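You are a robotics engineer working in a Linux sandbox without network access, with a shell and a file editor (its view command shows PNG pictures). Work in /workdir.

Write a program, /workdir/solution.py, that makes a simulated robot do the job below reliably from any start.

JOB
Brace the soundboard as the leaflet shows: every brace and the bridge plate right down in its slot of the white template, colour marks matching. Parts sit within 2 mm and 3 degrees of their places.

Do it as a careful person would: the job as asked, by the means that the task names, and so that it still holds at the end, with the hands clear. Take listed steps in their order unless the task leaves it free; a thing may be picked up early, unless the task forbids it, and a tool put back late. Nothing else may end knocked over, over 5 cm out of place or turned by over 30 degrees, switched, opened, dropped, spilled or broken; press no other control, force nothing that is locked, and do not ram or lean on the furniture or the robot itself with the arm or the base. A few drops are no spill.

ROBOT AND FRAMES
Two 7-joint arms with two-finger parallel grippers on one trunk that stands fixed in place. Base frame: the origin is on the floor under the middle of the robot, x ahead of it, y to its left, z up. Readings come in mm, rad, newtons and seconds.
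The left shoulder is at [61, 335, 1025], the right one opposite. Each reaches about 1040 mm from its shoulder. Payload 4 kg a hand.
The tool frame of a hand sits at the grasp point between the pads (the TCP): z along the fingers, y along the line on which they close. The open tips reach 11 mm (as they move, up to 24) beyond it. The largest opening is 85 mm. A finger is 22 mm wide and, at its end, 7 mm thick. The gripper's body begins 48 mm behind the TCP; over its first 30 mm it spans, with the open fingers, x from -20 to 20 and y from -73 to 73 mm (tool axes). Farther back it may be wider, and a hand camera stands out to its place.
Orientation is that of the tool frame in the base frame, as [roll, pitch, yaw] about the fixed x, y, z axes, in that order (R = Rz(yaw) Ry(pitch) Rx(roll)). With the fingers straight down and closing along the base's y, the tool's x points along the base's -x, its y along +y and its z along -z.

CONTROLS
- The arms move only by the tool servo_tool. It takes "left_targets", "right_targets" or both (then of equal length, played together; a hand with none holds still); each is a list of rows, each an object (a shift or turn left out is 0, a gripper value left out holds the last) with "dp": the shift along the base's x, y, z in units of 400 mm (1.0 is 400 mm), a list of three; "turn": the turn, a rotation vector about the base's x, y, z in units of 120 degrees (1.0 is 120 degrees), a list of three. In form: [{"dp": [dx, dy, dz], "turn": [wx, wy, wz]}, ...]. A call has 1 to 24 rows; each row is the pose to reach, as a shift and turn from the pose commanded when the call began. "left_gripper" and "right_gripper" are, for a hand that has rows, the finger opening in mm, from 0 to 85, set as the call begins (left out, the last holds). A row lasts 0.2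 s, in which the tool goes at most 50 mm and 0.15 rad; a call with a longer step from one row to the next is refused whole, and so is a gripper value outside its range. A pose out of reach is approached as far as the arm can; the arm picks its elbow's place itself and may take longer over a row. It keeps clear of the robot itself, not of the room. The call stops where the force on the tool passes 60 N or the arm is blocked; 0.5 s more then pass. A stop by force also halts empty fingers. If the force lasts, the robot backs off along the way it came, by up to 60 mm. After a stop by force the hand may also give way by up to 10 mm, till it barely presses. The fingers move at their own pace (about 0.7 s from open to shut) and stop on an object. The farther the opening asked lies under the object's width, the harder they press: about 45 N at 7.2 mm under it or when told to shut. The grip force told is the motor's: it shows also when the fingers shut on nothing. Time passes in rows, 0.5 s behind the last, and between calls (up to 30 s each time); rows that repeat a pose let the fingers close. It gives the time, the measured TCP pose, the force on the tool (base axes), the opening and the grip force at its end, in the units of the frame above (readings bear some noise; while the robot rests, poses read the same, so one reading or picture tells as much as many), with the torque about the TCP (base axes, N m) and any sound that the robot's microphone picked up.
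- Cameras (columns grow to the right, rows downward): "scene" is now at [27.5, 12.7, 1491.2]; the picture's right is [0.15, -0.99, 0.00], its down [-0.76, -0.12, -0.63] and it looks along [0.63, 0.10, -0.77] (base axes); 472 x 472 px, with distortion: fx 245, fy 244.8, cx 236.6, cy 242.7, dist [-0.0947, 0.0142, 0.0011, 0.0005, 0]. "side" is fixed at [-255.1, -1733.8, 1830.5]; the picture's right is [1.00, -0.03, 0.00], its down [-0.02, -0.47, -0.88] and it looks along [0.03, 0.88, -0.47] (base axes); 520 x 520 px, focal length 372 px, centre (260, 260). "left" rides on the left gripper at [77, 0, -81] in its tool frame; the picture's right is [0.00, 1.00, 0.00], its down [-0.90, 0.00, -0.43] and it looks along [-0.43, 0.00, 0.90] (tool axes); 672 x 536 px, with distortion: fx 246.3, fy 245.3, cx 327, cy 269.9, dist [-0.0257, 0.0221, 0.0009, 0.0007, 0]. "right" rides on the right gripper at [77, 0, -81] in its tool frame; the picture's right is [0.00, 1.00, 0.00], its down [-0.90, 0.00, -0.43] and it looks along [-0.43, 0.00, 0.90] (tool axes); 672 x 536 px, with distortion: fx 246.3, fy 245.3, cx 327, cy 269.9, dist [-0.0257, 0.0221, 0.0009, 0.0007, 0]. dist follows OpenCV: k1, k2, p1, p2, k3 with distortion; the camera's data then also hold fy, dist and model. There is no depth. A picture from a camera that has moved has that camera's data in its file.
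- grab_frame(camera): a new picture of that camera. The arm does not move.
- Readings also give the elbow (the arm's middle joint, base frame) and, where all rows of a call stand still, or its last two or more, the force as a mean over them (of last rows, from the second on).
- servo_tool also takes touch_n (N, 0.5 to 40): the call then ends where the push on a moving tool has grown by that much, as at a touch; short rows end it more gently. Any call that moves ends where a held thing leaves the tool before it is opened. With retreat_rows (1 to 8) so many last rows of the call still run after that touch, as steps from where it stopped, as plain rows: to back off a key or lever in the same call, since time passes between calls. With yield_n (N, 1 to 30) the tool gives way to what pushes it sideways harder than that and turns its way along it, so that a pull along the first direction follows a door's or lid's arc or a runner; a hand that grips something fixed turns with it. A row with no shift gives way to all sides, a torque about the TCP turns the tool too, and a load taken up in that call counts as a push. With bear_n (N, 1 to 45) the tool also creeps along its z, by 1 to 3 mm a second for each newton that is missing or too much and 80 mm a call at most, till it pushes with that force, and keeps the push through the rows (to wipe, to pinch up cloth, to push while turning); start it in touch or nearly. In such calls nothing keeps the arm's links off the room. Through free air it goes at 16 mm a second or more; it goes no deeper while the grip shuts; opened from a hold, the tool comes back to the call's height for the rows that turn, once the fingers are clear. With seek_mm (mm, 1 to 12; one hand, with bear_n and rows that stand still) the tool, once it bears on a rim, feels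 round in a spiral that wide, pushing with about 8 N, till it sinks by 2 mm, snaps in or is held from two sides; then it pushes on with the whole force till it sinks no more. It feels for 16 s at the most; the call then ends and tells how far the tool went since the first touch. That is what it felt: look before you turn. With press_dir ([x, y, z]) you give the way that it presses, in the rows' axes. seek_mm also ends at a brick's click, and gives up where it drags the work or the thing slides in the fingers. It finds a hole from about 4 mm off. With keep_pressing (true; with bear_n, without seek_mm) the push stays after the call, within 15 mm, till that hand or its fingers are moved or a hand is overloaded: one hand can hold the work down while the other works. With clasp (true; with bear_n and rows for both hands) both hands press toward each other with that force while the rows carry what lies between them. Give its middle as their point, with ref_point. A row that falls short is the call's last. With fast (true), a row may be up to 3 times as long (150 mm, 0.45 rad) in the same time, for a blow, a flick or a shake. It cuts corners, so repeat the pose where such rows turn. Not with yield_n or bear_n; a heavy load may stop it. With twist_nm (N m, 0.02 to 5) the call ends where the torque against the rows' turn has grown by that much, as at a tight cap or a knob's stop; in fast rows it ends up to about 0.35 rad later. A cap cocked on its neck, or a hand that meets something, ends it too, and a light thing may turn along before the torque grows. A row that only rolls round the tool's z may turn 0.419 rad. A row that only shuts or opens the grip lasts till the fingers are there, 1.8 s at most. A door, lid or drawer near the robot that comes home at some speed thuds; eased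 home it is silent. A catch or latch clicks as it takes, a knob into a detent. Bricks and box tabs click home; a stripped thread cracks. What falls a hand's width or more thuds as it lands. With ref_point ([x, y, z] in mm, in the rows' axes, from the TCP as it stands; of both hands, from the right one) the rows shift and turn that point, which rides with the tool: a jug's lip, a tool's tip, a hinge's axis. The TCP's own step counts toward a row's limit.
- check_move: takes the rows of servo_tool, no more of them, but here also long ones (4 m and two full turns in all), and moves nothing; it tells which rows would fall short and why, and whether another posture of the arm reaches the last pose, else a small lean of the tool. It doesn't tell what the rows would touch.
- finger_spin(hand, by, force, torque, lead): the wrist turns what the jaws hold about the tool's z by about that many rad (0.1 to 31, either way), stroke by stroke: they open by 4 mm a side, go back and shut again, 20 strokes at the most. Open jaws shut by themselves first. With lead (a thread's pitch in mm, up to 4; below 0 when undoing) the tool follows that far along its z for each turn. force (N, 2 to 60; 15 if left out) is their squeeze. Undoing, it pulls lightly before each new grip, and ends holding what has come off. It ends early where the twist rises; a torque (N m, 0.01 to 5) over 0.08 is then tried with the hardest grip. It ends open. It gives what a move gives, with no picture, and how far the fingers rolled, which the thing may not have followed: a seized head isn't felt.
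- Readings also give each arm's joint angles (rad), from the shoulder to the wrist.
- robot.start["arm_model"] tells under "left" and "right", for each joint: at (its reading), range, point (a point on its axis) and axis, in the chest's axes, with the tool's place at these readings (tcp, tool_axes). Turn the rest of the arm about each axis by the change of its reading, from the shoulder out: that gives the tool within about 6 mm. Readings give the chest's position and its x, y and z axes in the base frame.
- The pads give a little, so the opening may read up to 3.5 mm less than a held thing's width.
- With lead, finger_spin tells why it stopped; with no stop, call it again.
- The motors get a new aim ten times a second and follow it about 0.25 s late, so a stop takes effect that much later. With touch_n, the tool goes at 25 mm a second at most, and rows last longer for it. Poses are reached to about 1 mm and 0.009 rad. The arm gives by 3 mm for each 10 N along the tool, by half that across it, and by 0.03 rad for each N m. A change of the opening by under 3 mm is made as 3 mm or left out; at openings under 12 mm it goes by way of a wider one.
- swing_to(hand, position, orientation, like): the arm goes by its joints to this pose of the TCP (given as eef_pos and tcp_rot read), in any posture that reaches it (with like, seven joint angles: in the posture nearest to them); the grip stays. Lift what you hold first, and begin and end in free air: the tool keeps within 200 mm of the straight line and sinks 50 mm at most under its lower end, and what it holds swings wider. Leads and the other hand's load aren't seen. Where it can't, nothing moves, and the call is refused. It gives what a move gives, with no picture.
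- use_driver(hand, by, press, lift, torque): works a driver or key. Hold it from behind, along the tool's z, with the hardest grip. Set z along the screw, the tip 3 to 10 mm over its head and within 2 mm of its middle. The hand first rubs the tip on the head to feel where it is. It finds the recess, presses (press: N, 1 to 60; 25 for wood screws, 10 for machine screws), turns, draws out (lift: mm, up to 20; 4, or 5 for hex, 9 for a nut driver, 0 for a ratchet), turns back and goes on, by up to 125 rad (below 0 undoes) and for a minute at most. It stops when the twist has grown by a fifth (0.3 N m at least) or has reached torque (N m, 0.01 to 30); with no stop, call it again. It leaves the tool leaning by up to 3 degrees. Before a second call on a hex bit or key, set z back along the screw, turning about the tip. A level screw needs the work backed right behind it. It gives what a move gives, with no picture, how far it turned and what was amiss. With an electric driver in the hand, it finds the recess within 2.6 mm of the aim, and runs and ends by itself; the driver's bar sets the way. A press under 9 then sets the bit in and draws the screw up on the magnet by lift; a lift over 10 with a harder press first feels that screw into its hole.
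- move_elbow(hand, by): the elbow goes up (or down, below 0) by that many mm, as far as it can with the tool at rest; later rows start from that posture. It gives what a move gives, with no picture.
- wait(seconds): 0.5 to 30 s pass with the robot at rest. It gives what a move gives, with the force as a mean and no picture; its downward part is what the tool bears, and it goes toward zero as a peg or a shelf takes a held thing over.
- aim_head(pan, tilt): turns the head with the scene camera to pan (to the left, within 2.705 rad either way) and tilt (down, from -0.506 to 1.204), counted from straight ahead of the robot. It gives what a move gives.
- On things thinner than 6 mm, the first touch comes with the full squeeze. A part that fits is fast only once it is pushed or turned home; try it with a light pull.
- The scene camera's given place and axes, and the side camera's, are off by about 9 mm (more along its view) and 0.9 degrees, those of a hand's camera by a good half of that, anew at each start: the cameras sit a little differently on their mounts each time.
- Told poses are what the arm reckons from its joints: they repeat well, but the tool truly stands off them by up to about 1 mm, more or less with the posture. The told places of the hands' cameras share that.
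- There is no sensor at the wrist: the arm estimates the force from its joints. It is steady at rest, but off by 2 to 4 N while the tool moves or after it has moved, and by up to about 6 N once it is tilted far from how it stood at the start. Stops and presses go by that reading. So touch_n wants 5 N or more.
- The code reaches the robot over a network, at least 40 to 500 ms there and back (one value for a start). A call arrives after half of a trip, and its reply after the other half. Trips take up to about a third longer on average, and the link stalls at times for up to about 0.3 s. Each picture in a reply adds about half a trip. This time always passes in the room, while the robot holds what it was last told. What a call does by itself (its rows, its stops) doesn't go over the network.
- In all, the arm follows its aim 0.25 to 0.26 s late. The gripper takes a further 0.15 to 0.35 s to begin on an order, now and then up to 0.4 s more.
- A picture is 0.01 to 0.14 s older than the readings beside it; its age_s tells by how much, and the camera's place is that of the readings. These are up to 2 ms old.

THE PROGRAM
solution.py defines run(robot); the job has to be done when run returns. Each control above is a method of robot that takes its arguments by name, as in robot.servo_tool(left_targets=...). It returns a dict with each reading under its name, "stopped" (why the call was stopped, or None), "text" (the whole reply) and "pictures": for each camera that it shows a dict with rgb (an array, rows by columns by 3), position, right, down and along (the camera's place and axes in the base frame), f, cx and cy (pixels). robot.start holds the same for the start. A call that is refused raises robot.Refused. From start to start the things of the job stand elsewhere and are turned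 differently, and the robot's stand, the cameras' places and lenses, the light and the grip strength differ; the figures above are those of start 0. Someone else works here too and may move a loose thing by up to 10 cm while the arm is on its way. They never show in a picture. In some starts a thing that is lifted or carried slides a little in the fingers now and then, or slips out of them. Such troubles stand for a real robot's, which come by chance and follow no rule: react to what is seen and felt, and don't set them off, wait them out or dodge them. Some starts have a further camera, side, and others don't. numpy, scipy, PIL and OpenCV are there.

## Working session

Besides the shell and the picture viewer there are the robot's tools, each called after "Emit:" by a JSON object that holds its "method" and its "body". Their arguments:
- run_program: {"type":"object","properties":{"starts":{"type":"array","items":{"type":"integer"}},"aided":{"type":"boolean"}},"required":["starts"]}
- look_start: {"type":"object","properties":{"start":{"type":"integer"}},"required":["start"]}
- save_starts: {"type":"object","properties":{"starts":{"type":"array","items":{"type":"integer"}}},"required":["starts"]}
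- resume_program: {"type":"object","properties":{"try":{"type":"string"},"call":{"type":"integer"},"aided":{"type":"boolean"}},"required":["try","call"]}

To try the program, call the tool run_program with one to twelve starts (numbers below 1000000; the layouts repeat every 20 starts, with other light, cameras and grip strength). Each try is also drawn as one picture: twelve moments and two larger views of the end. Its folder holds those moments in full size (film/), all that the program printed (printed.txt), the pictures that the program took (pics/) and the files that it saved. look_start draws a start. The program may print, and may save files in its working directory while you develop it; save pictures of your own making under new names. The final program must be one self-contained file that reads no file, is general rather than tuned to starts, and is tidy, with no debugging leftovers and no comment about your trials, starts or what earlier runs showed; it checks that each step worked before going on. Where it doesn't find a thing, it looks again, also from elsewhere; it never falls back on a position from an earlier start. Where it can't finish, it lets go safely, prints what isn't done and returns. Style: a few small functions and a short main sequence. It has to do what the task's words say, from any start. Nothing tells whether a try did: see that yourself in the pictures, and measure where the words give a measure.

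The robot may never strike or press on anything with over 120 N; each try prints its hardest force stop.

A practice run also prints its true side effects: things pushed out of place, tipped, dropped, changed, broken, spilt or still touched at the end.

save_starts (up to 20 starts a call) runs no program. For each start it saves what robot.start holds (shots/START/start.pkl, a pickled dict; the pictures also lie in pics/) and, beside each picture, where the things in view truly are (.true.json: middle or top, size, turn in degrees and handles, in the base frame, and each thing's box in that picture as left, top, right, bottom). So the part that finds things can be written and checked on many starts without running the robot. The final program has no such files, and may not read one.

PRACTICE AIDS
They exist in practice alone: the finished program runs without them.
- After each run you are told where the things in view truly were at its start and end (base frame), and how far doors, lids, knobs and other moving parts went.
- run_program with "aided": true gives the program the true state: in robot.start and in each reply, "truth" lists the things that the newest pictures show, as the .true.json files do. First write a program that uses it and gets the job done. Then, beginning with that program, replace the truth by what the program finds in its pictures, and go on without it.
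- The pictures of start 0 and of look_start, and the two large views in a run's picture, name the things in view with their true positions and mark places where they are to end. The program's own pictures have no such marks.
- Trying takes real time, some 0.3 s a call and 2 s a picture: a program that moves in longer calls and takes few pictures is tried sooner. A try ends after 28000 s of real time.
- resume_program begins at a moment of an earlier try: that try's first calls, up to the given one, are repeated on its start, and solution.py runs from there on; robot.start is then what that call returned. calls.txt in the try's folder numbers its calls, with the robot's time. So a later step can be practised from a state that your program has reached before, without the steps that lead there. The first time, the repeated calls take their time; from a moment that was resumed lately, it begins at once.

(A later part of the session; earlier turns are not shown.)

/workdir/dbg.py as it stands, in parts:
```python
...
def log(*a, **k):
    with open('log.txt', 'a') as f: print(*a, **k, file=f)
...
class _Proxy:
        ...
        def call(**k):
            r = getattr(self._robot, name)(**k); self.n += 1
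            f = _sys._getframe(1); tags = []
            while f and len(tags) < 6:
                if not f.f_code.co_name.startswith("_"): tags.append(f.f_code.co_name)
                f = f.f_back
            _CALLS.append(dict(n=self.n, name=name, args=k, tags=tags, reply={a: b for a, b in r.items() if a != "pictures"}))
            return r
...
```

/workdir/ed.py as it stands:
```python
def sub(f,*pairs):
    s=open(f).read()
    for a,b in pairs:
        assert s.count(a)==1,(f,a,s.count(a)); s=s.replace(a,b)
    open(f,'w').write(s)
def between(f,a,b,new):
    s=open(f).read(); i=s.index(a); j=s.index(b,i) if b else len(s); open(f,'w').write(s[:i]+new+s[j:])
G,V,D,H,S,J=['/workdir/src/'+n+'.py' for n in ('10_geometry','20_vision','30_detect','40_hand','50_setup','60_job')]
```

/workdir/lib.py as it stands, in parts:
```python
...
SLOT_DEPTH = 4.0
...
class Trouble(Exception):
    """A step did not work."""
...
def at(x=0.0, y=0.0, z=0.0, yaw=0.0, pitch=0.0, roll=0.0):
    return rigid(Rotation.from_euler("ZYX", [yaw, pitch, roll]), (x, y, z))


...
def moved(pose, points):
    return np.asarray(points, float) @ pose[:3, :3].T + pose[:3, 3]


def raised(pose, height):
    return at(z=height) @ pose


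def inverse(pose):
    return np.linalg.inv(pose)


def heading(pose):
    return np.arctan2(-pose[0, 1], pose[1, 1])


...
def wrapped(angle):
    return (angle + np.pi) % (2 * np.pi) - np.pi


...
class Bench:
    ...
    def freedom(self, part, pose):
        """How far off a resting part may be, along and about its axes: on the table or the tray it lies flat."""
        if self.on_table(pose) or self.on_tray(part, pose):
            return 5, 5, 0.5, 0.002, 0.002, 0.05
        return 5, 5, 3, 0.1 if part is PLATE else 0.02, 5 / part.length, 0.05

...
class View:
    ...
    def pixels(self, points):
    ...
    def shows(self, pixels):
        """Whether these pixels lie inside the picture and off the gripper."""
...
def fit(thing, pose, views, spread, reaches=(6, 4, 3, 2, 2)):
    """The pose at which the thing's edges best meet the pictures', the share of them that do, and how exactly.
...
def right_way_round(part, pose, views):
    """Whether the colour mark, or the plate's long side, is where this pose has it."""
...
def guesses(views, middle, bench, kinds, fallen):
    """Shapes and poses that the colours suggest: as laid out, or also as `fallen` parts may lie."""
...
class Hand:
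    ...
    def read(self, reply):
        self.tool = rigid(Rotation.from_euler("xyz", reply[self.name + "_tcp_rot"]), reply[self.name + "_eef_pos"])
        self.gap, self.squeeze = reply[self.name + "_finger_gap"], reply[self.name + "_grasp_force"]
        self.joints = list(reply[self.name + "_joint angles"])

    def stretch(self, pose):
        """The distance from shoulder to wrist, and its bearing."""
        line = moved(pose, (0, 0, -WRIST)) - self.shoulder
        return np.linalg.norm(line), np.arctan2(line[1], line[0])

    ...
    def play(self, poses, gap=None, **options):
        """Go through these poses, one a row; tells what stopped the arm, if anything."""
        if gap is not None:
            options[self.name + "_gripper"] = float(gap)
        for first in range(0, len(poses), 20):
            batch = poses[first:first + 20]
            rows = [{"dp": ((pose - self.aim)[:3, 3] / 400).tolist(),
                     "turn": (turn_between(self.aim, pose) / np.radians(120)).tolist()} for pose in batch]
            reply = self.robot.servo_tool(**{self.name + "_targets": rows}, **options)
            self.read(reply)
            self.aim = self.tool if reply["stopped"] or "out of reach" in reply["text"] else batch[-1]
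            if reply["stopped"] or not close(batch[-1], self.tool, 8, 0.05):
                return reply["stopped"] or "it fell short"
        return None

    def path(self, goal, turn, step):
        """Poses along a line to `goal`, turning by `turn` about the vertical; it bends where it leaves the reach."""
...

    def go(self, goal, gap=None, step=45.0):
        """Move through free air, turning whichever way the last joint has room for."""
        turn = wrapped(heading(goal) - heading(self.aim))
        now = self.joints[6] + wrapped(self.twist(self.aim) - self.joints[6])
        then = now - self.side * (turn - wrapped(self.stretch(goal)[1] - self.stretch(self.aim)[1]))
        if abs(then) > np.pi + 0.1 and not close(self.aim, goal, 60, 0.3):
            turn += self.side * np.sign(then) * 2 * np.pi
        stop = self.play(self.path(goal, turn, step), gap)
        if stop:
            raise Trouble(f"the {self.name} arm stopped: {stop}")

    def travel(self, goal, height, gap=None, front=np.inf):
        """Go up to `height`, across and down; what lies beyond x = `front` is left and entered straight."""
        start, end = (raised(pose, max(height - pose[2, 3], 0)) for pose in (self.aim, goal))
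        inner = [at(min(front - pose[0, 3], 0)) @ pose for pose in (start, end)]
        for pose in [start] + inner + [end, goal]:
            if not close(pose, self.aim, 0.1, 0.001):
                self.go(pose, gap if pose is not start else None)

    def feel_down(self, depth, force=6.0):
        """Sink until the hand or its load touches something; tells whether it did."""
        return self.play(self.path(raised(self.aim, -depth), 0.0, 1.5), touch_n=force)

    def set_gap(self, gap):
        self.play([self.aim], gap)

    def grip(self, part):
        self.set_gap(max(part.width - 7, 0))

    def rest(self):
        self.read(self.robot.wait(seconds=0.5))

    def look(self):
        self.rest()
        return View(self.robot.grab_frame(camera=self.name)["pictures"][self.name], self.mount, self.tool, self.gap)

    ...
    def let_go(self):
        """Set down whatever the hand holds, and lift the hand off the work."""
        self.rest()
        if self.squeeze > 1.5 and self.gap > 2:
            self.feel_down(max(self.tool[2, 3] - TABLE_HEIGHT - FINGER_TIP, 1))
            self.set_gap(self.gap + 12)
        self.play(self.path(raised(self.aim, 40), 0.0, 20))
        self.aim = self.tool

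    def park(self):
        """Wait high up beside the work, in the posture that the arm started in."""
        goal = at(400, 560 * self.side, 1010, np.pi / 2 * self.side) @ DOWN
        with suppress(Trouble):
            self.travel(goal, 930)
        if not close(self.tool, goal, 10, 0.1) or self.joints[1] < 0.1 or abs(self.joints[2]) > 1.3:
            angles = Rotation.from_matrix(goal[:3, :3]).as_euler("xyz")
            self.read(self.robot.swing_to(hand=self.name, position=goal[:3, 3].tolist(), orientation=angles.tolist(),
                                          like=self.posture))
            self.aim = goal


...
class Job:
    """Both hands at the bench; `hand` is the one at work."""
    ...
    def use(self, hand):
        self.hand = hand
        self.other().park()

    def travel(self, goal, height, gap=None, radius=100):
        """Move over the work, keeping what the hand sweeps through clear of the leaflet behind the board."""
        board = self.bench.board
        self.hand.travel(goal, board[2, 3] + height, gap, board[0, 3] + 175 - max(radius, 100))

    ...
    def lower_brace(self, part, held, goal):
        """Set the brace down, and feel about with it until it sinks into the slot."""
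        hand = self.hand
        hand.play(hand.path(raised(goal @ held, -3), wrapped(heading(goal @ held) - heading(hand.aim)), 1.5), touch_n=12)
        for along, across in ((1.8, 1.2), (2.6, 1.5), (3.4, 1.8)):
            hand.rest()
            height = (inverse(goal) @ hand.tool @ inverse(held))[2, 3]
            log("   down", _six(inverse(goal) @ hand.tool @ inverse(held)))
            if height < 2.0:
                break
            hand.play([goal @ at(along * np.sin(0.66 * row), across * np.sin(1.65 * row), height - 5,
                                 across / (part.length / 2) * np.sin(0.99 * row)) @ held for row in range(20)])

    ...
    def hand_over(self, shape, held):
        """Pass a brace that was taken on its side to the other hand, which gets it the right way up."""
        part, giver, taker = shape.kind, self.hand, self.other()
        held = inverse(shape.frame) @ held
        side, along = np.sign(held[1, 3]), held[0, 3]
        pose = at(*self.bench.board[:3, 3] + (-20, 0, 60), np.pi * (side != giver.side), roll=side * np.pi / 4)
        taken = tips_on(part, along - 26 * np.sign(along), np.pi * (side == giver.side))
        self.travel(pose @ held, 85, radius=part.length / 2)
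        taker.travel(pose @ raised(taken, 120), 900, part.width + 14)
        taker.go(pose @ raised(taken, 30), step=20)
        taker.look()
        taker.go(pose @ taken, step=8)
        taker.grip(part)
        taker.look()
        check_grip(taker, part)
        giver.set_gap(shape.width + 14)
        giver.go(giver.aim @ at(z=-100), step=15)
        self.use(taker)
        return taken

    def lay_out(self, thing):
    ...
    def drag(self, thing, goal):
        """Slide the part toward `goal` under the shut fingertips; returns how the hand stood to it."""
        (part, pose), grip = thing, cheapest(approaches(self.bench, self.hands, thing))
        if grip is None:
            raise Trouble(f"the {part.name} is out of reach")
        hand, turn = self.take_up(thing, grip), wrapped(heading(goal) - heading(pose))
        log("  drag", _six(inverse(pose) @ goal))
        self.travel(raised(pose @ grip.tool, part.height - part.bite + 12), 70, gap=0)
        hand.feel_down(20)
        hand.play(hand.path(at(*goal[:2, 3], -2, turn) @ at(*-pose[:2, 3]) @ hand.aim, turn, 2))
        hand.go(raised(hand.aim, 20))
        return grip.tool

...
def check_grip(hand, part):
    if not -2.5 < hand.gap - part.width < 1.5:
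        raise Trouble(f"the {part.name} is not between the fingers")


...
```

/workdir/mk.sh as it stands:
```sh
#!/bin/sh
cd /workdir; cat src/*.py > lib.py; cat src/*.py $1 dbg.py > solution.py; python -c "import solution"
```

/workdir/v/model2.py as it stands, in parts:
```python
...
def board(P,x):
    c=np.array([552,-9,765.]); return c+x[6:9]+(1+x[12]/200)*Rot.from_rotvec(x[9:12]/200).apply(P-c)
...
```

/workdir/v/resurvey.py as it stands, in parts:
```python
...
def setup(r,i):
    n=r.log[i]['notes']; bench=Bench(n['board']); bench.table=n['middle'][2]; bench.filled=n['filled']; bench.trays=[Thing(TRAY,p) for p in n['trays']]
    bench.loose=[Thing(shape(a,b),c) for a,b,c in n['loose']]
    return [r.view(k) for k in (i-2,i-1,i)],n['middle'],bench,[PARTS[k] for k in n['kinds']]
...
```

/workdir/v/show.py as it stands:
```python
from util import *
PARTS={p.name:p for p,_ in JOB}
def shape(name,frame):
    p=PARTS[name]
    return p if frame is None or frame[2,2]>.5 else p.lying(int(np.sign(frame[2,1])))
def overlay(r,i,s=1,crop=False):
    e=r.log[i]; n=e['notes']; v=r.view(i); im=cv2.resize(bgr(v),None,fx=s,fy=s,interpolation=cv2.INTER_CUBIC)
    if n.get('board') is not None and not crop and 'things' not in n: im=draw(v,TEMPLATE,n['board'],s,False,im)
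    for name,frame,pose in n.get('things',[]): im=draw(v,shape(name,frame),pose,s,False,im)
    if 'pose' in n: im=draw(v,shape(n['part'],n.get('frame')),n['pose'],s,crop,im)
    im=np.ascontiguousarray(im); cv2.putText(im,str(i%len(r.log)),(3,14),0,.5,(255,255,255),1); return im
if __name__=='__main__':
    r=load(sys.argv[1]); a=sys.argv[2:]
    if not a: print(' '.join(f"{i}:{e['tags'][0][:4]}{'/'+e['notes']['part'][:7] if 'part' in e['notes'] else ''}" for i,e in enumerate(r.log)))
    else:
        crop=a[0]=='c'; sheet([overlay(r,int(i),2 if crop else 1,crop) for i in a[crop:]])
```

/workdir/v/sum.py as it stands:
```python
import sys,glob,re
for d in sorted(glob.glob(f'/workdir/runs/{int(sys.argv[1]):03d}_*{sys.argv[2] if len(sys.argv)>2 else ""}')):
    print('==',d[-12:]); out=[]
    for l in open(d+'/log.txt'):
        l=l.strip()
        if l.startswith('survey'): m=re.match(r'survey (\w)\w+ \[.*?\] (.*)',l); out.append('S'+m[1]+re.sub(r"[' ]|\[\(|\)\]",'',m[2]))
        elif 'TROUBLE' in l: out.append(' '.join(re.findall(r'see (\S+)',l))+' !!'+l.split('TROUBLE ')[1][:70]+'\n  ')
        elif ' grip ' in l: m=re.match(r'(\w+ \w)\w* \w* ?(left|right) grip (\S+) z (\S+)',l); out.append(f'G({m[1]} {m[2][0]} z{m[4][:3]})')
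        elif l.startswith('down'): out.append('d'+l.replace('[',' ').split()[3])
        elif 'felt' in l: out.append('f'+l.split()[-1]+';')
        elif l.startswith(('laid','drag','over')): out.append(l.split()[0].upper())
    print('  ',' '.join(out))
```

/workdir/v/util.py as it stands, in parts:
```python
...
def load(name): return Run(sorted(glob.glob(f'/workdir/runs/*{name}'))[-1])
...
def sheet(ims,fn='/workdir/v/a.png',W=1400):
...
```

View /workdir/v/a.png

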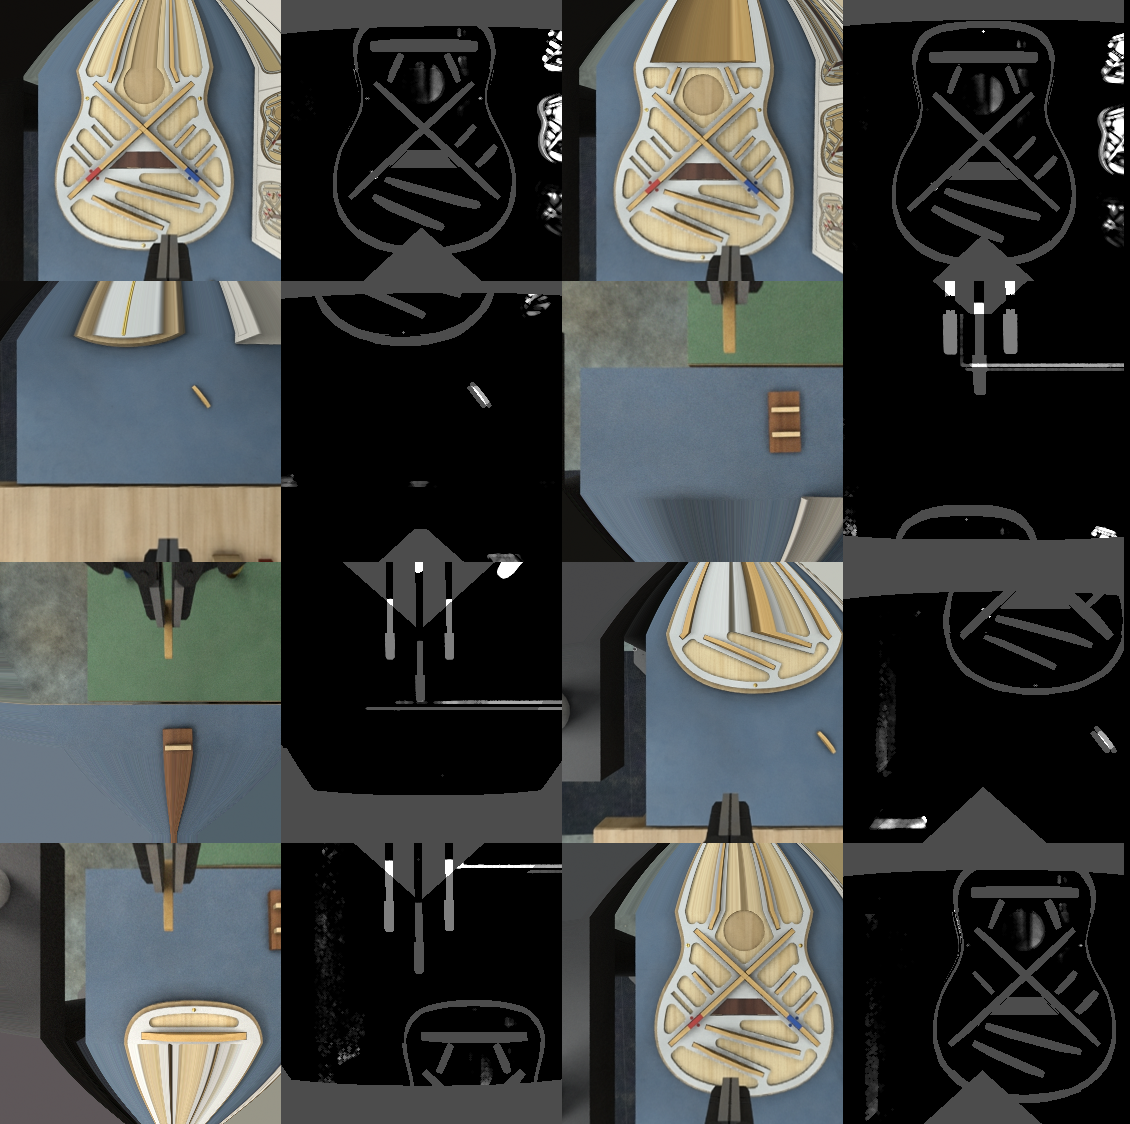

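```bash
cd /workdir && python - <<'E'
from ed import *
sub(H,
('''    def stretch(self, pose):
''','''    def call(self, control, **arguments):
        try:
            reply = getattr(self.robot, control)(**arguments)
        except self.robot.Refused as refusal:
            raise Trouble(f"{control} was refused: {refusal}") from None
        self.read(reply)
        return reply

    def stretch(self, pose):
'''),
('''            reply = self.robot.servo_tool(**{self.name + "_targets": rows}, **options)
            self.read(reply)
''','''            reply = self.call("servo_tool", **{self.name + "_targets": rows}, **options)
'''),
('''    def go(self, goal, gap=None, step=45.0):
''','''    def slide(self, goal, step, **options):
        """Move straight to `goal`, turning the short way; tells what stopped the arm, if anything."""
        return self.play(self.path(goal, wrapped(heading(goal) - heading(self.aim)), step), **options)

    def go(self, goal, gap=None, step=45.0):
'''),
('''        return self.play(self.path(raised(self.aim, -depth), 0.0, 1.5), touch_n=force)
''','''        return self.slide(raised(self.aim, -depth), 1.5, touch_n=force)
'''),
('''    def rest(self):
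        self.read(self.robot.wait(seconds=0.5))
''','''    def holds(self, part):
        return -2.5 < self.gap - part.width < 1.5

    def rest(self):
        self.call("wait", seconds=0.5)
'''),
('''        self.play(self.path(raised(self.aim, 40), 0.0, 20))
''','''        self.slide(raised(self.aim, 40), 20)
'''),
('''            self.read(self.robot.swing_to(hand=self.name, position=goal[:3, 3].tolist(), orientation=angles.tolist(),
                                          like=self.posture))
''','''            self.call("swing_to", hand=self.name, position=goal[:3, 3].tolist(), orientation=angles.tolist(), like=self.posture)
'''))
sub(J,
('''        hand.play(hand.path(raised(goal @ held, -3), wrapped(heading(goal @ held) - heading(hand.aim)), 1.5), touch_n=12)
''','''        hand.slide(raised(goal @ held, -3), 1.5, touch_n=12)
'''),
('if height < 2.0:','if height < 3.0:'),
('''        hand.play(hand.path(at(*goal[:2, 3], -2, turn) @ at(*-pose[:2, 3]) @ hand.aim, turn, 2))
''','''        hand.slide(at(*goal[:2, 3], -2, turn) @ at(*-pose[:2, 3]) @ hand.aim, 2)
'''),
('''        taker.go(pose @ raised(taken, 30), step=20)
        taker.look()
        taker.go(pose @ taken, step=8)
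        taker.grip(part)
        taker.look()
        check_grip(taker, part)
        giver.set_gap(shape.width + 14)
        giver.go(giver.aim @ at(z=-100), step=15)
        self.use(taker)
        return taken
''','''        taker.slide(pose @ raised(taken, 30), 20)
        taker.look()
        if not taker.slide(pose @ taken, 8):
            taker.grip(part)
        taker.look()
        keeper, leaver = (taker, giver) if taker.holds(part) else (giver, taker)
        leaver.set_gap(30)
        leaver.slide(leaver.aim @ at(z=-100), 15)
        self.use(keeper)
        log("  over", keeper is taker, taker.gap)
        check_grip(taker, part)
        return taken
'''),
('''    if not -2.5 < hand.gap - part.width < 1.5:
''','''    if not hand.holds(part):
'''))
E
cat > sab.py <<'E'


import random as _random
_SAB = dict(p=0.4, left=4, lying=0.85)
_hover = Job.hover
def _hover2(self, part, held, seat):
    if _SAB["left"] > 0 and _random.random() < _SAB["p"]:
        _SAB["left"] -= 1
        hand, width = self.hand, self.hand.gap
        goal = raised(self.bench.board @ seat @ held, SLOT_DEPTH + 20)
        share = _random.uniform(0.0, 1.0)
        turn = wrapped(heading(goal) - heading(hand.aim))
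        mid = at(*(hand.aim[:2, 3] + share * (goal - hand.aim)[:2, 3]), goal[2, 3], turn * share) @ at(*-hand.aim[:3, 3]) @ hand.aim
        mid[0, 3] = min(mid[0, 3], self.bench.board[0, 3] + 175 - max(part.length / 2, 100))
        self.travel(mid, held[2, 3] + 20, radius=part.length / 2)
        if _random.random() < _SAB["lying"] and width < 20:
            hand.slide(raised(hand.aim, 10) @ at(roll=_random.choice((-.7, .7))), 45)
            hand.set_gap(width + 14); hand.slide(raised(mid, 25), 45)
        else:
            hand.set_gap(width + 10)
        hand.set_gap(width - 4)
        raise Trouble("SABOTAGE")
    return _hover(self, part, held, seat)
Job.hover = _hover2
E
./mk.sh sab.py
```

```text
(no output)
```

Emit:
{"method": "run_program", "body": {"starts": [41,46,55,42]}}

```text
start 41: the program ran to its end; ended at 1541 s after 732 calls; force stops 0; side effects: none; picture: runs/022_start41/film.png
truly, at the start (base frame, mm): red-marked cross brace middle [488.0, 330.0, 747.0], turned 4.0 degrees; blue-marked cross brace middle [444.0, -172.0, 747.0], turned -7.0 degrees; thick upper brace middle [397.0, -218.0, 748.0], turned 1.0 degrees; long tone bar middle [406.0, 384.0, 747.0], turned 10.0 degrees; short tone bar middle [357.0, 471.0, 747.0], turned -34.0 degrees; short brace middle [588.0, 389.0, 745.0], turned -128.0 degrees; short brace middle [541.0, 439.0, 745.0], turned 20.0 degrees; short brace middle [475.0, 445.0, 745.0], turned 48.0 degrees; short brace middle [389.0, -252.0, 745.0], turned -18.0 degrees; short brace middle [378.0, -324.0, 745.0], turned -20.0 degrees; short brace middle [505.0, -303.0, 745.0], turned 21.0 degrees; rosewood bridge plate middle [626.0, -268.0, 759.0], turned -2.0 degrees; spruce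 soundboard middle [452.0, 91.0, 754.0], turned -90.0 degrees; wing nut middle [457.0, 722.0, 759.0], turned -48.0 degrees; wing nut middle [502.0, 722.0, 759.0], turned -48.0 degrees; brass locating pin middle [550.0, 752.0, 766.0], turned -90.0 degrees
truly, at the end (base frame, mm): red-marked cross brace middle [433.0, 74.0, 771.0], turned 0.0 degrees; blue-marked cross brace middle [444.0, -172.0, 747.0], turned -7.0 degrees; thick upper brace middle [397.0, -218.0, 748.0], turned 1.0 degrees; long tone bar middle [406.0, 384.0, 747.0], turned 10.0 degrees; short tone bar middle [357.0, 471.0, 747.0], turned -34.0 degrees; short brace middle [588.0, 389.0, 745.0], turned -128.0 degrees; short brace middle [541.0, 439.0, 745.0], turned 20.0 degrees; short brace middle [475.0, 445.0, 745.0], turned 48.0 degrees; short brace middle [389.0, -252.0, 745.0], turned -18.0 degrees; rosewood bridge plate middle [452.0, 136.0, 764.0], turned -90.0 degrees; spruce soundboard middle [452.0, 91.0, 754.0], turned -90.0 degrees; leaflet middle [749.0, 82.0, 873.0], turned -89.0 degrees; wing nut middle [457.0, 722.0, 759.0], turned -48.0 degrees; wing nut middle [502.0, 722.0, 759.0], turned -48.0 degrees; wing nut middle [457.0, 780.0, 759.0], turned -70.0 degrees; brass locating pin middle [550.0, 752.0, 766.0], turned -90.0 degrees
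red cross brace: the red cross brace is no longer where it was seen
red cross brace: SABOTAGE
red cross brace: there is no free place for the red cross brace
red cross brace: there is no free place for the red cross brace
red cross brace: there is no free place for the red cross brace
red cross brace: there is no free place for the red cross brace
red cross brace: there is no free place for the red cross brace
red cross brace: there is no free place for the red cross brace
red cross brace: there is no free place for the red cross brace
red cross brace: there is no free place for the red cross brace
red cross brace: there is no free place for the red cross brace
red cross brace: there is no free place for the red cross brace
Traceback (most recent call last):
  File "solution.py", line 1139, in run
    try: _run(_Proxy(robot))
         ~~~~^^^^^^^^^^^^^^^
  File "solution.py", line 1073, in run
    job.fit_part(part)
    ~~~~~~~~~~~~^^^^^^
  File "solution.py", line 1061, in fit_part
    raise Trouble(f"the {part.name} would not go in")
<run_path>.Trouble: the red cross brace would not go in

start 46: the program ran to its end; ended at 1302 s after 751 calls; force stops 0; side effects: none; picture: runs/022_start46/film.png
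truly, at the start (base frame, mm): red-marked cross brace middle [583.0, 300.0, 747.0], turned 6.0 degrees; blue-marked cross brace middle [592.0, -198.0, 747.0], turned 4.0 degrees; thick upper brace middle [536.0, -282.0, 748.0], turned 2.0 degrees; long tone bar middle [527.0, 402.0, 747.0], turned -177.0 degrees; short tone bar middle [591.0, 491.0, 747.0], turned -123.0 degrees; short brace middle [671.0, 348.0, 745.0], turned -1.0 degrees; short brace middle [820.0, 377.0, 745.0], turned 41.0 degrees; short brace middle [731.0, 429.0, 745.0], turned -138.0 degrees; short brace middle [511.0, -349.0, 745.0], turned -37.0 degrees; short brace middle [470.0, -391.0, 745.0], turned -10.0 degrees; short brace middle [606.0, -366.0, 745.0], turned 19.0 degrees; rosewood bridge plate middle [714.0, -308.0, 759.0], turned 30.0 degrees; spruce soundboard middle [602.0, 41.0, 754.0], turned -90.0 degrees; wing nut middle [607.0, 672.0, 759.0], turned -48.0 degrees; wing nut middle [652.0, 672.0, 759.0], turned -48.0 degrees
truly, at the end (base frame, mm): red-marked cross brace middle [585.0, 23.0, 771.0], turned -180.0 degrees; blue-marked cross brace middle [592.0, -198.0, 747.0], turned 4.0 degrees; thick upper brace middle [536.0, -282.0, 748.0], turned 2.0 degrees; long tone bar middle [527.0, 402.0, 747.0], turned -177.0 degrees; short tone bar middle [591.0, 491.0, 747.0], turned -123.0 degrees; short brace middle [671.0, 348.0, 745.0], turned -1.0 degrees; short brace middle [820.0, 377.0, 745.0], turned 41.0 degrees; short brace middle [731.0, 429.0, 745.0], turned -138.0 degrees; short brace middle [606.0, -366.0, 745.0], turned 19.0 degrees; rosewood bridge plate middle [602.0, 86.0, 764.0], turned -91.0 degrees; spruce soundboard middle [602.0, 41.0, 754.0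], turned -90.0 degrees; wing nut middle [607.0, 672.0, 759.0], turned -48.0 degrees; bridge plate rest middle [714.0, -308.0, 748.0], turned -60.0 degrees; leaflet middle [943.0, 121.0, 873.0], turned -97.0 degrees; wing nut middle [607.0, 730.0, 759.0], turned -70.0 degrees; wing nut middle [652.0, 672.0, 759.0], turned -48.0 degrees
red cross brace: SABOTAGE
red cross brace: there is no free place for the red cross brace
red cross brace: there is no free place for the red cross brace
red cross brace: there is no free place for the red cross brace
red cross brace: there is no free place for the red cross brace
red cross brace: there is no free place for the red cross brace
red cross brace: there is no free place for the red cross brace
red cross brace: there is no free place for the red cross brace
red cross brace: there is no free place for the red cross brace
red cross brace: there is no free place for the red cross brace
red cross brace: there is no free place for the red cross brace
red cross brace: there is no free place for the red cross brace
Traceback (most recent call last):
  File "solution.py", line 1139, in run
    try: _run(_Proxy(robot))
         ~~~~^^^^^^^^^^^^^^^
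  File "solution.py", line 1073, in run
    job.fit_part(part)
    ~~~~~~~~~~~~^^^^^^
  File "solution.py", line 1061, in fit_part
    raise Trouble(f"the {part.name} would not go in")
<run_path>.Trouble: the red cross brace would not go in

start 55: the program ran to its end; ended at 1590 s after 1091 calls; force stops 0; side effects: none; picture: runs/022_start55/film.png
truly, at the start (base frame, mm): red-marked cross brace middle [560.0, 246.0, 747.0], turned 9.0 degrees; blue-marked cross brace middle [510.0, -276.0, 747.0], turned 1.0 degrees; thick upper brace middle [467.0, -329.0, 748.0], turned 0.0 degrees; long tone bar middle [325.0, 317.0, 747.0], turned -88.0 degrees; short tone bar middle [452.0, 383.0, 747.0], turned -69.0 degrees; short brace middle [529.0, 309.0, 745.0], turned -20.0 degrees; short brace middle [603.0, 364.0, 745.0], turned -6.0 degrees; short brace middle [596.0, 452.0, 745.0], turned 31.0 degrees; short brace middle [381.0, -363.0, 745.0], turned -14.0 degrees; short brace middle [358.0, -432.0, 745.0], turned -2.0 degrees; short brace middle [479.0, -394.0, 745.0], turned 12.0 degrees; rosewood bridge plate middle [614.0, -365.0, 759.0], turned -9.0 degrees; spruce soundboard middle [502.0, -9.0, 754.0], turned -90.0 degrees; wing nut middle [507.0, 622.0, 759.0], turned -48.0 degrees; leaflet middle [827.0, -99.0, 873.0], turned -98.0 degrees; wing nut middle [552.0, 622.0, 759.0], turned -48.0 degrees
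truly, at the end (base frame, mm): red-marked cross brace middle [480.0, 2.0, 770.0], turned -43.0 degrees; blue-marked cross brace middle [524.0, 2.0, 770.0], turned -137.0 degrees; thick upper brace middle [501.0, -158.0, 771.0], turned 0.0 degrees; long tone bar middle [516.0, 93.0, 769.0], turned -165.0 degrees; short tone bar middle [474.0, 126.0, 769.0], turned -156.0 degrees; short brace middle [504.0, -42.0, 775.0], turned -58.0 degrees; short brace middle [603.0, 364.0, 745.0], turned -6.0 degrees; short brace middle [596.0, 452.0, 745.0], turned 31.0 degrees; short brace middle [381.0, -363.0, 745.0], turned -14.0 degrees; short brace middle [545.0, -179.0, 766.0], turned -1.0 degrees; short brace middle [479.0, -394.0, 745.0], turned 12.0 degrees; rosewood bridge plate middle [502.0, 36.0, 764.0], turned -90.0 degrees; spruce soundboard middle [502.0, -9.0, 754.0], turned -90.0 degrees; blue fret eraser middle [597.0, -730.0, 752.0], turned -97.0 degrees; bridge plate rest middle [614.0, -365.0, 748.0], turned -99.0 degrees; brass slide middle [617.0, -815.0, 769.0], turned -90.0 degrees
thick upper brace: SABOTAGE
short brace: SABOTAGE
short brace: the short brace is not between the fingers
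short brace: SABOTAGE
short brace: there is no room to grip the short brace
short brace: there is no room to grip the short brace
short brace: there is no room to grip the short brace
short brace: there is no room to grip the short brace
short brace: there is no room to grip the short brace
short brace: there is no room to grip the short brace
short brace: there is no room to grip the short brace
short brace: there is no room to grip the short brace
short brace: there is no room to grip the short brace
Traceback (most recent call last):
  File "solution.py", line 1139, in run
    try: _run(_Proxy(robot))
         ~~~~^^^^^^^^^^^^^^^
  File "solution.py", line 1073, in run
    job.fit_part(part)
    ~~~~~~~~~~~~^^^^^^
  File "solution.py", line 1061, in fit_part
    raise Trouble(f"the {part.name} would not go in")
<run_path>.Trouble: the short brace would not go in

start 42: the program ran to its end; ended at 1241 s after 864 calls; force stops 0; side effects: none; picture: runs/022_start42/film.png
truly, at the start (base frame, mm): red-marked cross brace middle [513.0, 217.0, 747.0], turned -1.0 degrees; blue-marked cross brace middle [561.0, -313.0, 747.0], turned -8.0 degrees; thick upper brace middle [437.0, -371.0, 748.0], turned -9.0 degrees; long tone bar middle [526.0, 176.0, 747.0], turned 4.0 degrees; short tone bar middle [500.0, 253.0, 747.0], turned -4.0 degrees; short brace middle [521.0, 291.0, 745.0], turned 18.0 degrees; short brace middle [698.0, 243.0, 745.0], turned -19.0 degrees; short brace middle [579.0, 347.0, 745.0], turned 17.0 degrees; short brace middle [508.0, -474.0, 745.0], turned -17.0 degrees; short brace middle [333.0, -431.0, 745.0], turned -9.0 degrees; short brace middle [524.0, -416.0, 745.0], turned -15.0 degrees; rosewood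 bridge plate middle [636.0, -429.0, 759.0], turned 17.0 degrees; spruce soundboard middle [502.0, -59.0, 754.0], turned -90.0 degrees
truly, at the end (base frame, mm): red-marked cross brace middle [513.0, 217.0, 747.0], turned -1.0 degrees; blue-marked cross brace middle [561.0, -313.0, 747.0], turned -8.0 degrees; thick upper brace middle [437.0, -371.0, 748.0], turned -9.0 degrees; long tone bar middle [526.0, 176.0, 747.0], turned 4.0 degrees; short tone bar middle [500.0, 253.0, 747.0], turned -4.0 degrees; short brace middle [521.0, 291.0, 745.0], turned 18.0 degrees; short brace middle [698.0, 243.0, 745.0], turned -19.0 degrees; short brace middle [579.0, 347.0, 745.0], turned 17.0 degrees; short brace middle [508.0, -474.0, 745.0], turned -17.0 degrees; short brace middle [333.0, -431.0, 745.0], turned -9.0 degrees; short brace middle [524.0, -416.0, 745.0], turned -15.0 degrees; rosewood bridge plate middle [503.0, -14.0, 764.0], turned -90.0 degrees; wing nut middle [507.0, 572.0, 759.0], turned -48.0 degrees; wing nut middle [507.0, 630.0, 759.0], turned -70.0 degrees; wing nut middle [552.0, 572.0, 759.0], turned -48.0 degrees; wing nut middle [507.0, 688.0, 759.0], turned -55.0 degrees
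red cross brace: the red cross brace was not found
red cross brace: the red cross brace was not found
red cross brace: the red cross brace was not found
red cross brace: the red cross brace was not found
red cross brace: the red cross brace was not found
red cross brace: the red cross brace was not found
red cross brace: the red cross brace was not found
red cross brace: the red cross brace was not found
red cross brace: the red cross brace was not found
red cross brace: the red cross brace was not found
red cross brace: the red cross brace was not found
red cross brace: the red cross brace was not found
Traceback (most recent call last):
  File "solution.py", line 1139, in run
    try: _run(_Proxy(robot))
         ~~~~^^^^^^^^^^^^^^^
  File "solution.py", line 1073, in run
    job.fit_part(part)
    ~~~~~~~~~~~~^^^^^^
  File "solution.py", line 1061, in fit_part
    raise Trouble(f"the {part.name} would not go in")
<run_path>.Trouble: the red cross brace would not go in
```

```bash
cd /workdir/v && python sum.py 22 | cut -c1-700 && python resurvey.py 022_start42 0 1 2 3 | head -40; cat t21.py
```

```text
== /022_start41
   Sr7 Sl6 G(bridge p r z757) f-0.30; 1.00 0.48 !!the red cross brace is no longer where it was seen
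   Slredcro,427,342,741 Slredcro,427,342,740 G(red c l z740)  !!SABOTAGE
   Slredcro~,420,218,769 Slredcro~,419,218,768 G(red c l z767) OVER  !!there is no free place for the red cross brace
   Srredcro~,432,74,768 Srredcro~,432,74,768 G(red c l z767) OVER  !!there is no free place for the red cross brace
   Srredcro~,433,75,769 Srredcro~,433,75,767 G(red c l z767) OVER  !!there is no free place for the red cross brace
   Srredcro~,433,75,769 Srredcro~,433,75,768 G(red c l z767) OVER  !!there is no free place for the red cross brace
   Srredcro~,433,73,769 Srredcro~,432,73,768 G(red c l z767) OVER  !!there is no free place for the red cross brace
   Srredcro~,432,74,768 Srredcro~,431,74,768 G(red c l z767) OVER  !!there is no free place for the red cross brace
   Srredcro~,433,74,768 Srredcro~,433,74,768 G(red c l z767) OVER  !!there is no free place for the red cross brace
   Srredcro~,433,73,768 Srredcro~,433,73,768 G(red c l z767) OVER  !!there is no free place for the red cross brace
   Srredcro~,433,74,768 Srredcro~,433,74,768 G(red c l z767) OVER  !!there is no free place for the red cross brace
   Srredcro~,433,75,768 Srredcro~,433,74,767 G(red c l z767) OVER  !!there is no free place for the red cross brace
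  
== /022_start42
   Sr6 Sl7 G(bridge p r z756) f-0.43; Sr[] Sr[] Sr[] Sl[] Sr[] Sl[]  !!the red cross brace was not found
   Sl[] Sl[] Sl[] Sr[] Sl[] Sr[]  !!the red cross brace was not found
   Sr[] Sr[] Sr[] Sl[] Sr[] Sl[]  !!the red cross brace was not found
   Sl[] Sl[] Sl[] Sr[] Sl[] Sr[]  !!the red cross brace was not found
   Sr[] Sr[] Sr[] Sl[] Sr[] Sl[]  !!the red cross brace was not found
   Sl[] Sl[] Sl[] Sr[] Sl[] Sr[]  !!the red cross brace was not found
   Sr[] Sr[] Sr[] Sl[] Sr[] Sl[]  !!the red cross brace was not found
   Sl[] Sl[] Sl[] Sr[] Sl[] Sr[]  !!the red cross brace was not found
   Sr[] Sr[] Sr[] Sl[] Sr[] Sl[]  !!the red cross brace was not found
   Sl[] Sl[] Sl[] Sr[] Sl[] Sr[]  !!the red cross brace was not found
   Sr[] Sr[] Sr[] Sl[] Sr[] Sl[]  !!the red cross brace was not found
   Sl[] Sl[] Sl[] Sr[] Sl[] Sr[]  !!the red cross brace was not found
  
== /022_start46
   Sr6 Sl6 G(bridge p r z757) f-0.38; G(red c l z740)  !!SABOTAGE
   Slredcro~,593,178,769 Slredcro~,593,179,768 G(red c l z767) OVER  !!there is no free place for the red cross brace
   Srredcro~,584,25,769 Srredcro~,584,25,768 G(red c l z767) OVER  !!there is no free place for the red cross brace
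   Srredcro~,584,24,769 Srredcro~,584,24,768 G(red c l z767) OVER  !!there is no free place for the red cross brace
   Srredcro~,585,24,769 Srredcro~,585,25,768 G(red c l z767) OVER  !!there is no free place for the red cross brace
   Srredcro~,584,24,769 Srredcro~,585,25,768 G(red c l z767) OVER  !!there is no free place for the red cross brace
   Srredcro~,584,23,769 Srredcro~,584,24,768 G(red c l z767) OVER  !!there is no free place for the red cross brace
   Srredcro~,584,24,769 Srredcro~,584,25,768 G(red c l z767) OVER  !!there is no free place for the red cross brace
   Srredcro~,584,23,769 Srredcro~,584,24,768 G(red c l z767) OVER  !!there is no free place for the red cross brace
   Srredcro~,584,25,768 Srredcro~,584,25,768 G(red c l z767) OVER  !!there is no free place for the red cross brace
   Srredcro~,584,23,769 Srredcro~,585,23,768 G(red c l z767) OVER  !!there is no free place for the red cross brace
   Srredcro~,585,24,769 Srredcro~,585,24,768 G(red c l z767) OVER  !!there is no free place for the red cross brace
  
== /022_start55
   Sr6 Sl6 G(bridge p r z756) f-0.28; G(red c l z740) d1.74 f-0.54; G(blue c r z740) d8.65 d7.75 d7.34 f-0.52; G(thick u r z739)  !!SABOTAGE
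   Srthicku~,498,-111,770 Srthicku~,499,-112,767 G(thick u r z767) OVER LAID G(thick u l z739) d2.25 f0.29; G(long t l z740) d1.6 f-0.82; G(short t l z740) d1.09 f-0.76; G(short b l z740)  !!SABOTAGE
   Slshortb~,655,218,741 Slshortb~,655,218,741 G(short b l z740) OVER  !!the short brace is not between the fingers
   Sl[] Sl[] Sl[] Sr[] Sl[] Srshortb,360,-426,748 Sr[] G(short b r z739)  !!SABOTAGE
   Srshortb~,544,-179,765 Srshortb~,545,-179,763 Sr[] Sr[] Sl[] Sr[] Sl[]  !!there is no room to grip the short brace
   Sl[] Sl[] Sl[] Sr[] Sl[] Sr[]  !!there is no room to grip the short brace
   Sr[] Sr[] Sr[] Sl[] Sr[] Sl[]  !!there is no room to grip the short brace
   Sl[] Sl[] Sl[] Sr[] Sl[] Sr[]  !!there is no room to grip the short brace
   Sr[] Sr[] Sr[] Sl[] Sr[] Sl[]  !!there is no room to grip the short brace
   Sl[] Sl[] Sl[] Sr[] Sl[] Sr[]  !!there is no room to grip the short brace
   Sr[] Sr[] Sr[] Sl[] Sr[] Sl[]  !!there is no room to grip the short brace
   Sl[] Sl[] Sl[] Sr[] Sl[] Sr[]  !!there is no room to grip the short brace
   Sr[] Sr[] Sr[] Sl[] Sr[] Sl[]  !!there is no room to grip the short brace
  
survey 0 view 23 [500.8  -13.8  739.79]
survey 1 view 26 [501.06 -67.69 739.79]
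survey 2 view 29 [ 531.06 -417.69  739.79]
survey 3 view 32 [531.06 282.31 739.79]
     [519. 217. 753.] -0 -0.01 True 0.83 0.84 [ -5.  -1.  -8. -43. -12. -11.]
   ~ [519. 217. 753.] -0 -0.01 True 0.04 0.06 [-5. -0. -5. -0. -9. -9.]
from util import *
import lib,time
from multiprocessing import Pool
cv2.setNumThreads(1)
def one(d):
    try: r=Run(d)
    except Exception as e: return ''
    idx=[i for i,e in enumerate(r.log) if 'survey' in e['tags']]
    if len(idx)!=4: return ''
    T=layout(r.start); B=[t for t in T if t['name'].startswith('spruce')][0]
    bench=Bench(at(B['centre'][0],B['centre'][1]-8.5,767.2,-np.pi/2)); out=d[-11:]; seen=set(); t0=time.time()
    for side,ii in ((-1,idx[:2]),(1,idx[2:])):
        views=[r.view(i) for i in ii]; mid=bench.board[:3,3]+(30,350*side+15,0)
        for part,pose in spot(views,mid,bench,FALLEN):
            c=[(np.linalg.norm(np.array(t['centre'][:2])-pose[:2,3]),k) for k,t in enumerate(T) if part_of(t) is part.kind]
            e,k=min(c); sh=fit(part,pose,views,bench.freedom(part,pose))[1]
            if e>4 or part is not part.kind: out+=f"  BAD {part.name}{'' if part is part.kind else ' lying'} {pose[:3,3]} e={e:.0f} sh={sh:.2f}"
            else: seen.add(k); out+=' %.2f'%sh if sh<.7 else ''
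    miss=[(t['name'][:9],t['centre']) for k,t in enumerate(T) if part_of(t) and k not in seen]
    return out+f"  t={time.time()-t0:.0f} miss {miss}"
FALLEN=int(sys.argv[1])
with Pool(os.cpu_count()) as p:
    for o in p.imap(one,sorted(glob.glob('/workdir/runs/01[345]_*'))):
        if o: print(o)
```

View /workdir/v/a.png

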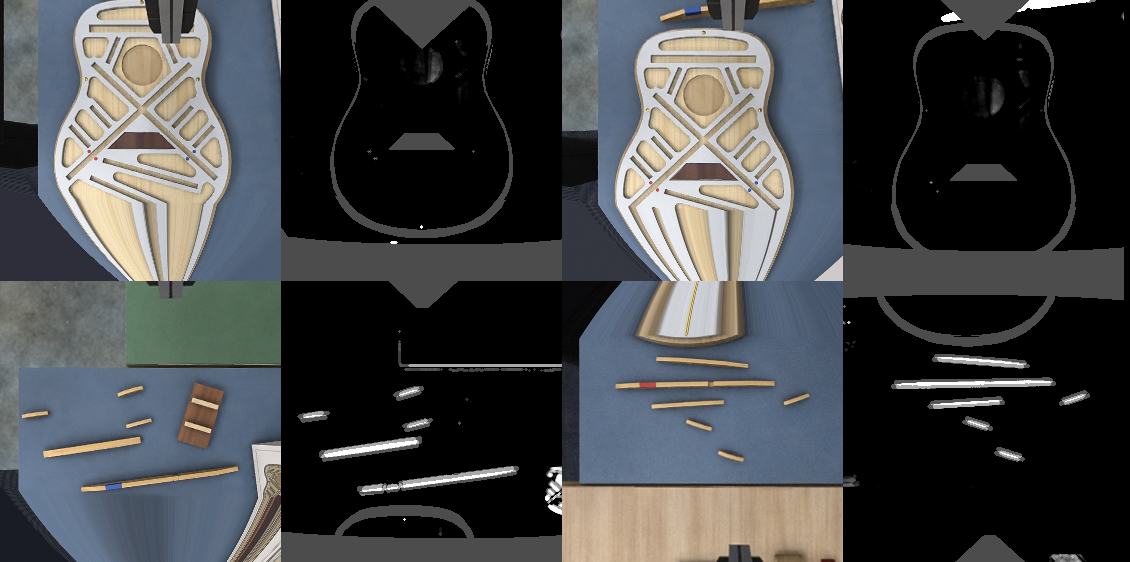

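```bash
cd /workdir/v && python - <<'E'
from resurvey import *
r=load('022_start42')
I=[i for i,e in enumerate(r.log) if 'things' in e['notes']][:2]
for i in I:
    for n,f,p in r.log[i]['notes']['things']: print(i,n,p[:3,3].round(),round(np.degrees(heading(p))))
i=I[1]; views,mid,bench,kinds=setup(r,i); views=views[1:]
for part,rough in guesses(views,mid,bench,kinds,False):
    whole=any(v.shows(v.pixels(moved(rough,part.corners))).all() for v in views)
    for g in (rough,rough@at(yaw=np.pi)):
        p,s,e=fit(part,g,views,bench.freedom(part,g))
        if s>.4: print(part.name,g[:3,3].round(),'%.0f'%np.degrees(heading(g)),whole,'%.2f %.2f'%(s,e),right_way_round(part,p,views),six(inverse(g)@p).round())
sheet([overlay(r,i-1),overlay(r,i)])
E
```

```text
7 thick upper brace [ 437. -371.  740.] -9
7 short brace [ 523. -415.  740.] -15
7 short brace [ 507. -474.  740.] -17
7 short brace [ 332. -431.  740.] -9
7 blue cross brace [ 561. -312.  740.] -8
7 bridge plate [ 636. -429.  757.] 107
14 short tone bar [500. 252. 740.] 176
14 short brace [520. 291. 740.] -163
14 short brace [579. 347. 740.] 17
14 short brace [699. 243. 740.] 161
14 long tone bar [526. 176. 740.] -176
14 long tone bar [452. 216. 740.] -2
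14 short brace [634. 213. 740.] -178
bridge plate [755. 592. 740.] -87 True 0.62 0.56 True [-11.   7.   1.   0.  -0. -69.]
red cross brace [515. 216. 740.] 180 True 0.71 0.75 False [  1.  -1.   1.   0.  -0. -11.]
red cross brace [515. 216. 740.] -0 True 0.84 0.79 True [ -1.   1.   1.  -0.   0. -11.]
blue cross brace [515. 216. 740.] 180 True 0.71 0.75 False [  1.  -1.   1.   0.  -0. -11.]
blue cross brace [515. 216. 740.] -0 True 0.84 0.79 False [ -1.   1.   1.  -0.   0. -11.]
long tone bar [527. 177. 740.] 3 True 0.92 0.84 True [-0. -1.  0. -0.  0. 24.]
long tone bar [527. 177. 740.] -177 True 0.92 0.84 True [ 0.  1.  0.  0. -0. 24.]
long tone bar [452. 216. 740.] 175 True 0.88 0.76 True [ 0. -0.  1.  1. -1. 67.]
long tone bar [452. 216. 740.] -5 True 0.88 0.76 True [-0.  0.  1. -1.  1. 67.]
long tone bar [518. 251. 740.] 178 True 0.50 0.69 True [  1.   0.   0.   0.  -0. -18.]
long tone bar [518. 251. 740.] -2 True 0.50 0.69 True [ -1.  -0.   0.  -0.   0. -18.]
long tone bar [573. 213. 740.] 3 True 0.54 0.67 True [  1.   2.   0.  -0.  -0. -61.]
long tone bar [573. 213. 740.] -177 True 0.54 0.67 True [ -1.  -2.   0.   0.   0. -61.]
long tone bar [498. 217. 740.] 3 True 0.52 0.67 True [ -2.  -2.   0.  -0.   0. -72.]
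long tone bar [498. 217. 740.] -177 True 0.54 0.67 True [  2.   2.   0.   0.  -0. -72.]
short tone bar [500. 253. 740.] 176 True 1.00 0.94 True [ 0.  1.  0.  0. -0. 12.]
short tone bar [500. 253. 740.] -4 True 1.00 0.94 True [-0. -1.  0. -0.  0. 12.]
short tone bar [512. 174. 740.] -0 True 0.56 0.71 True [-3.  0.  0. -0.  0. 77.]
short tone bar [512. 174. 740.] 180 True 0.56 0.71 True [ 3. -0.  0.  0. -0. 77.]
short tone bar [542. 176. 740.] 8 True 0.50 0.67 True [  3.   1.   0.  -0.   0. -58.]
short tone bar [542. 176. 740.] -172 True 0.50 0.67 True [ -3.  -1.   0.   0.  -0. -58.]
short tone bar [437. 219. 740.] -0 True 0.60 0.72 True [ -3.  -2.   0.  -0.   0. -32.]
short tone bar [437. 219. 740.] 180 True 0.60 0.72 True [  3.   2.   0.   0.  -0. -32.]
short tone bar [589. 216. 740.] 176 True 0.54 0.66 True [-4.  2.  0.  0.  0. 67.]
short tone bar [589. 216. 740.] -4 True 0.54 0.66 True [ 4. -2.  0. -0. -0. 67.]
short tone bar [472. 218. 740.] 172 True 0.58 0.56 True [  1.   2.   0.   0.  -0. 107.]
short tone bar [472. 218. 740.] -8 True 0.56 0.56 True [ -1.  -2.   0.  -0.   0. 107.]
short brace [696. 243. 740.] 162 True 0.88 0.91 True [ -2.  -1.   0.  -0.  -0. -21.]
short brace [696. 243. 740.] -18 True 0.88 0.91 True [  2.   1.   0.   0.   0. -21.]
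short brace [579. 346. 740.] 22 True 1.00 0.86 True [  0.   1.   1.  -0.  -0. -75.]
short brace [579. 346. 740.] -158 True 1.00 0.86 True [ -0.  -1.   1.   0.   0. -75.]
short brace [520. 291. 740.] 22 True 1.00 0.88 True [  0.  -0.   0.   0.  -0. -76.]
short brace [520. 291. 740.] -158 True 1.00 0.88 True [ -0.   0.   0.  -0.   0. -76.]
short brace [631. 213. 740.] 11 True 0.56 0.64 True [   3.    0.    0.   -0.   -0. -152.]
short brace [631. 213. 740.] -169 True 0.56 0.64 True [  -3.   -0.    0.    0.    0. -152.]
short brace [466. 170. 740.] 173 True 0.58 0.42 True [  1.   0.   0.   0.  -0. 138.]
short brace [466. 170. 740.] -7 True 0.58 0.42 True [ -1.  -0.   0.  -0.   0. 138.]
short brace [581. 182. 740.] 173 True 0.54 0.55 True [ -6.   0.   0.   0.  -0. 185.]
short brace [581. 182. 740.] -7 True 0.54 0.55 True [  6.  -0.   0.  -0.   0. 185.]
short brace [437. 218. 740.] 162 True 0.48 0.47 True [  0.   1.  -0.  -0.  -0. 234.]
short brace [437. 218. 740.] -18 True 0.48 0.47 True [ -0.  -1.  -0.   0.   0. 234.]
short brace [476. 254. 740.] 11 True 0.50 0.72 True [  -2.   -0.    0.   -0.    0. -254.]
short brace [476. 254. 740.] -169 True 0.50 0.72 True [   2.    0.    0.    0.   -0. -254.]
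```

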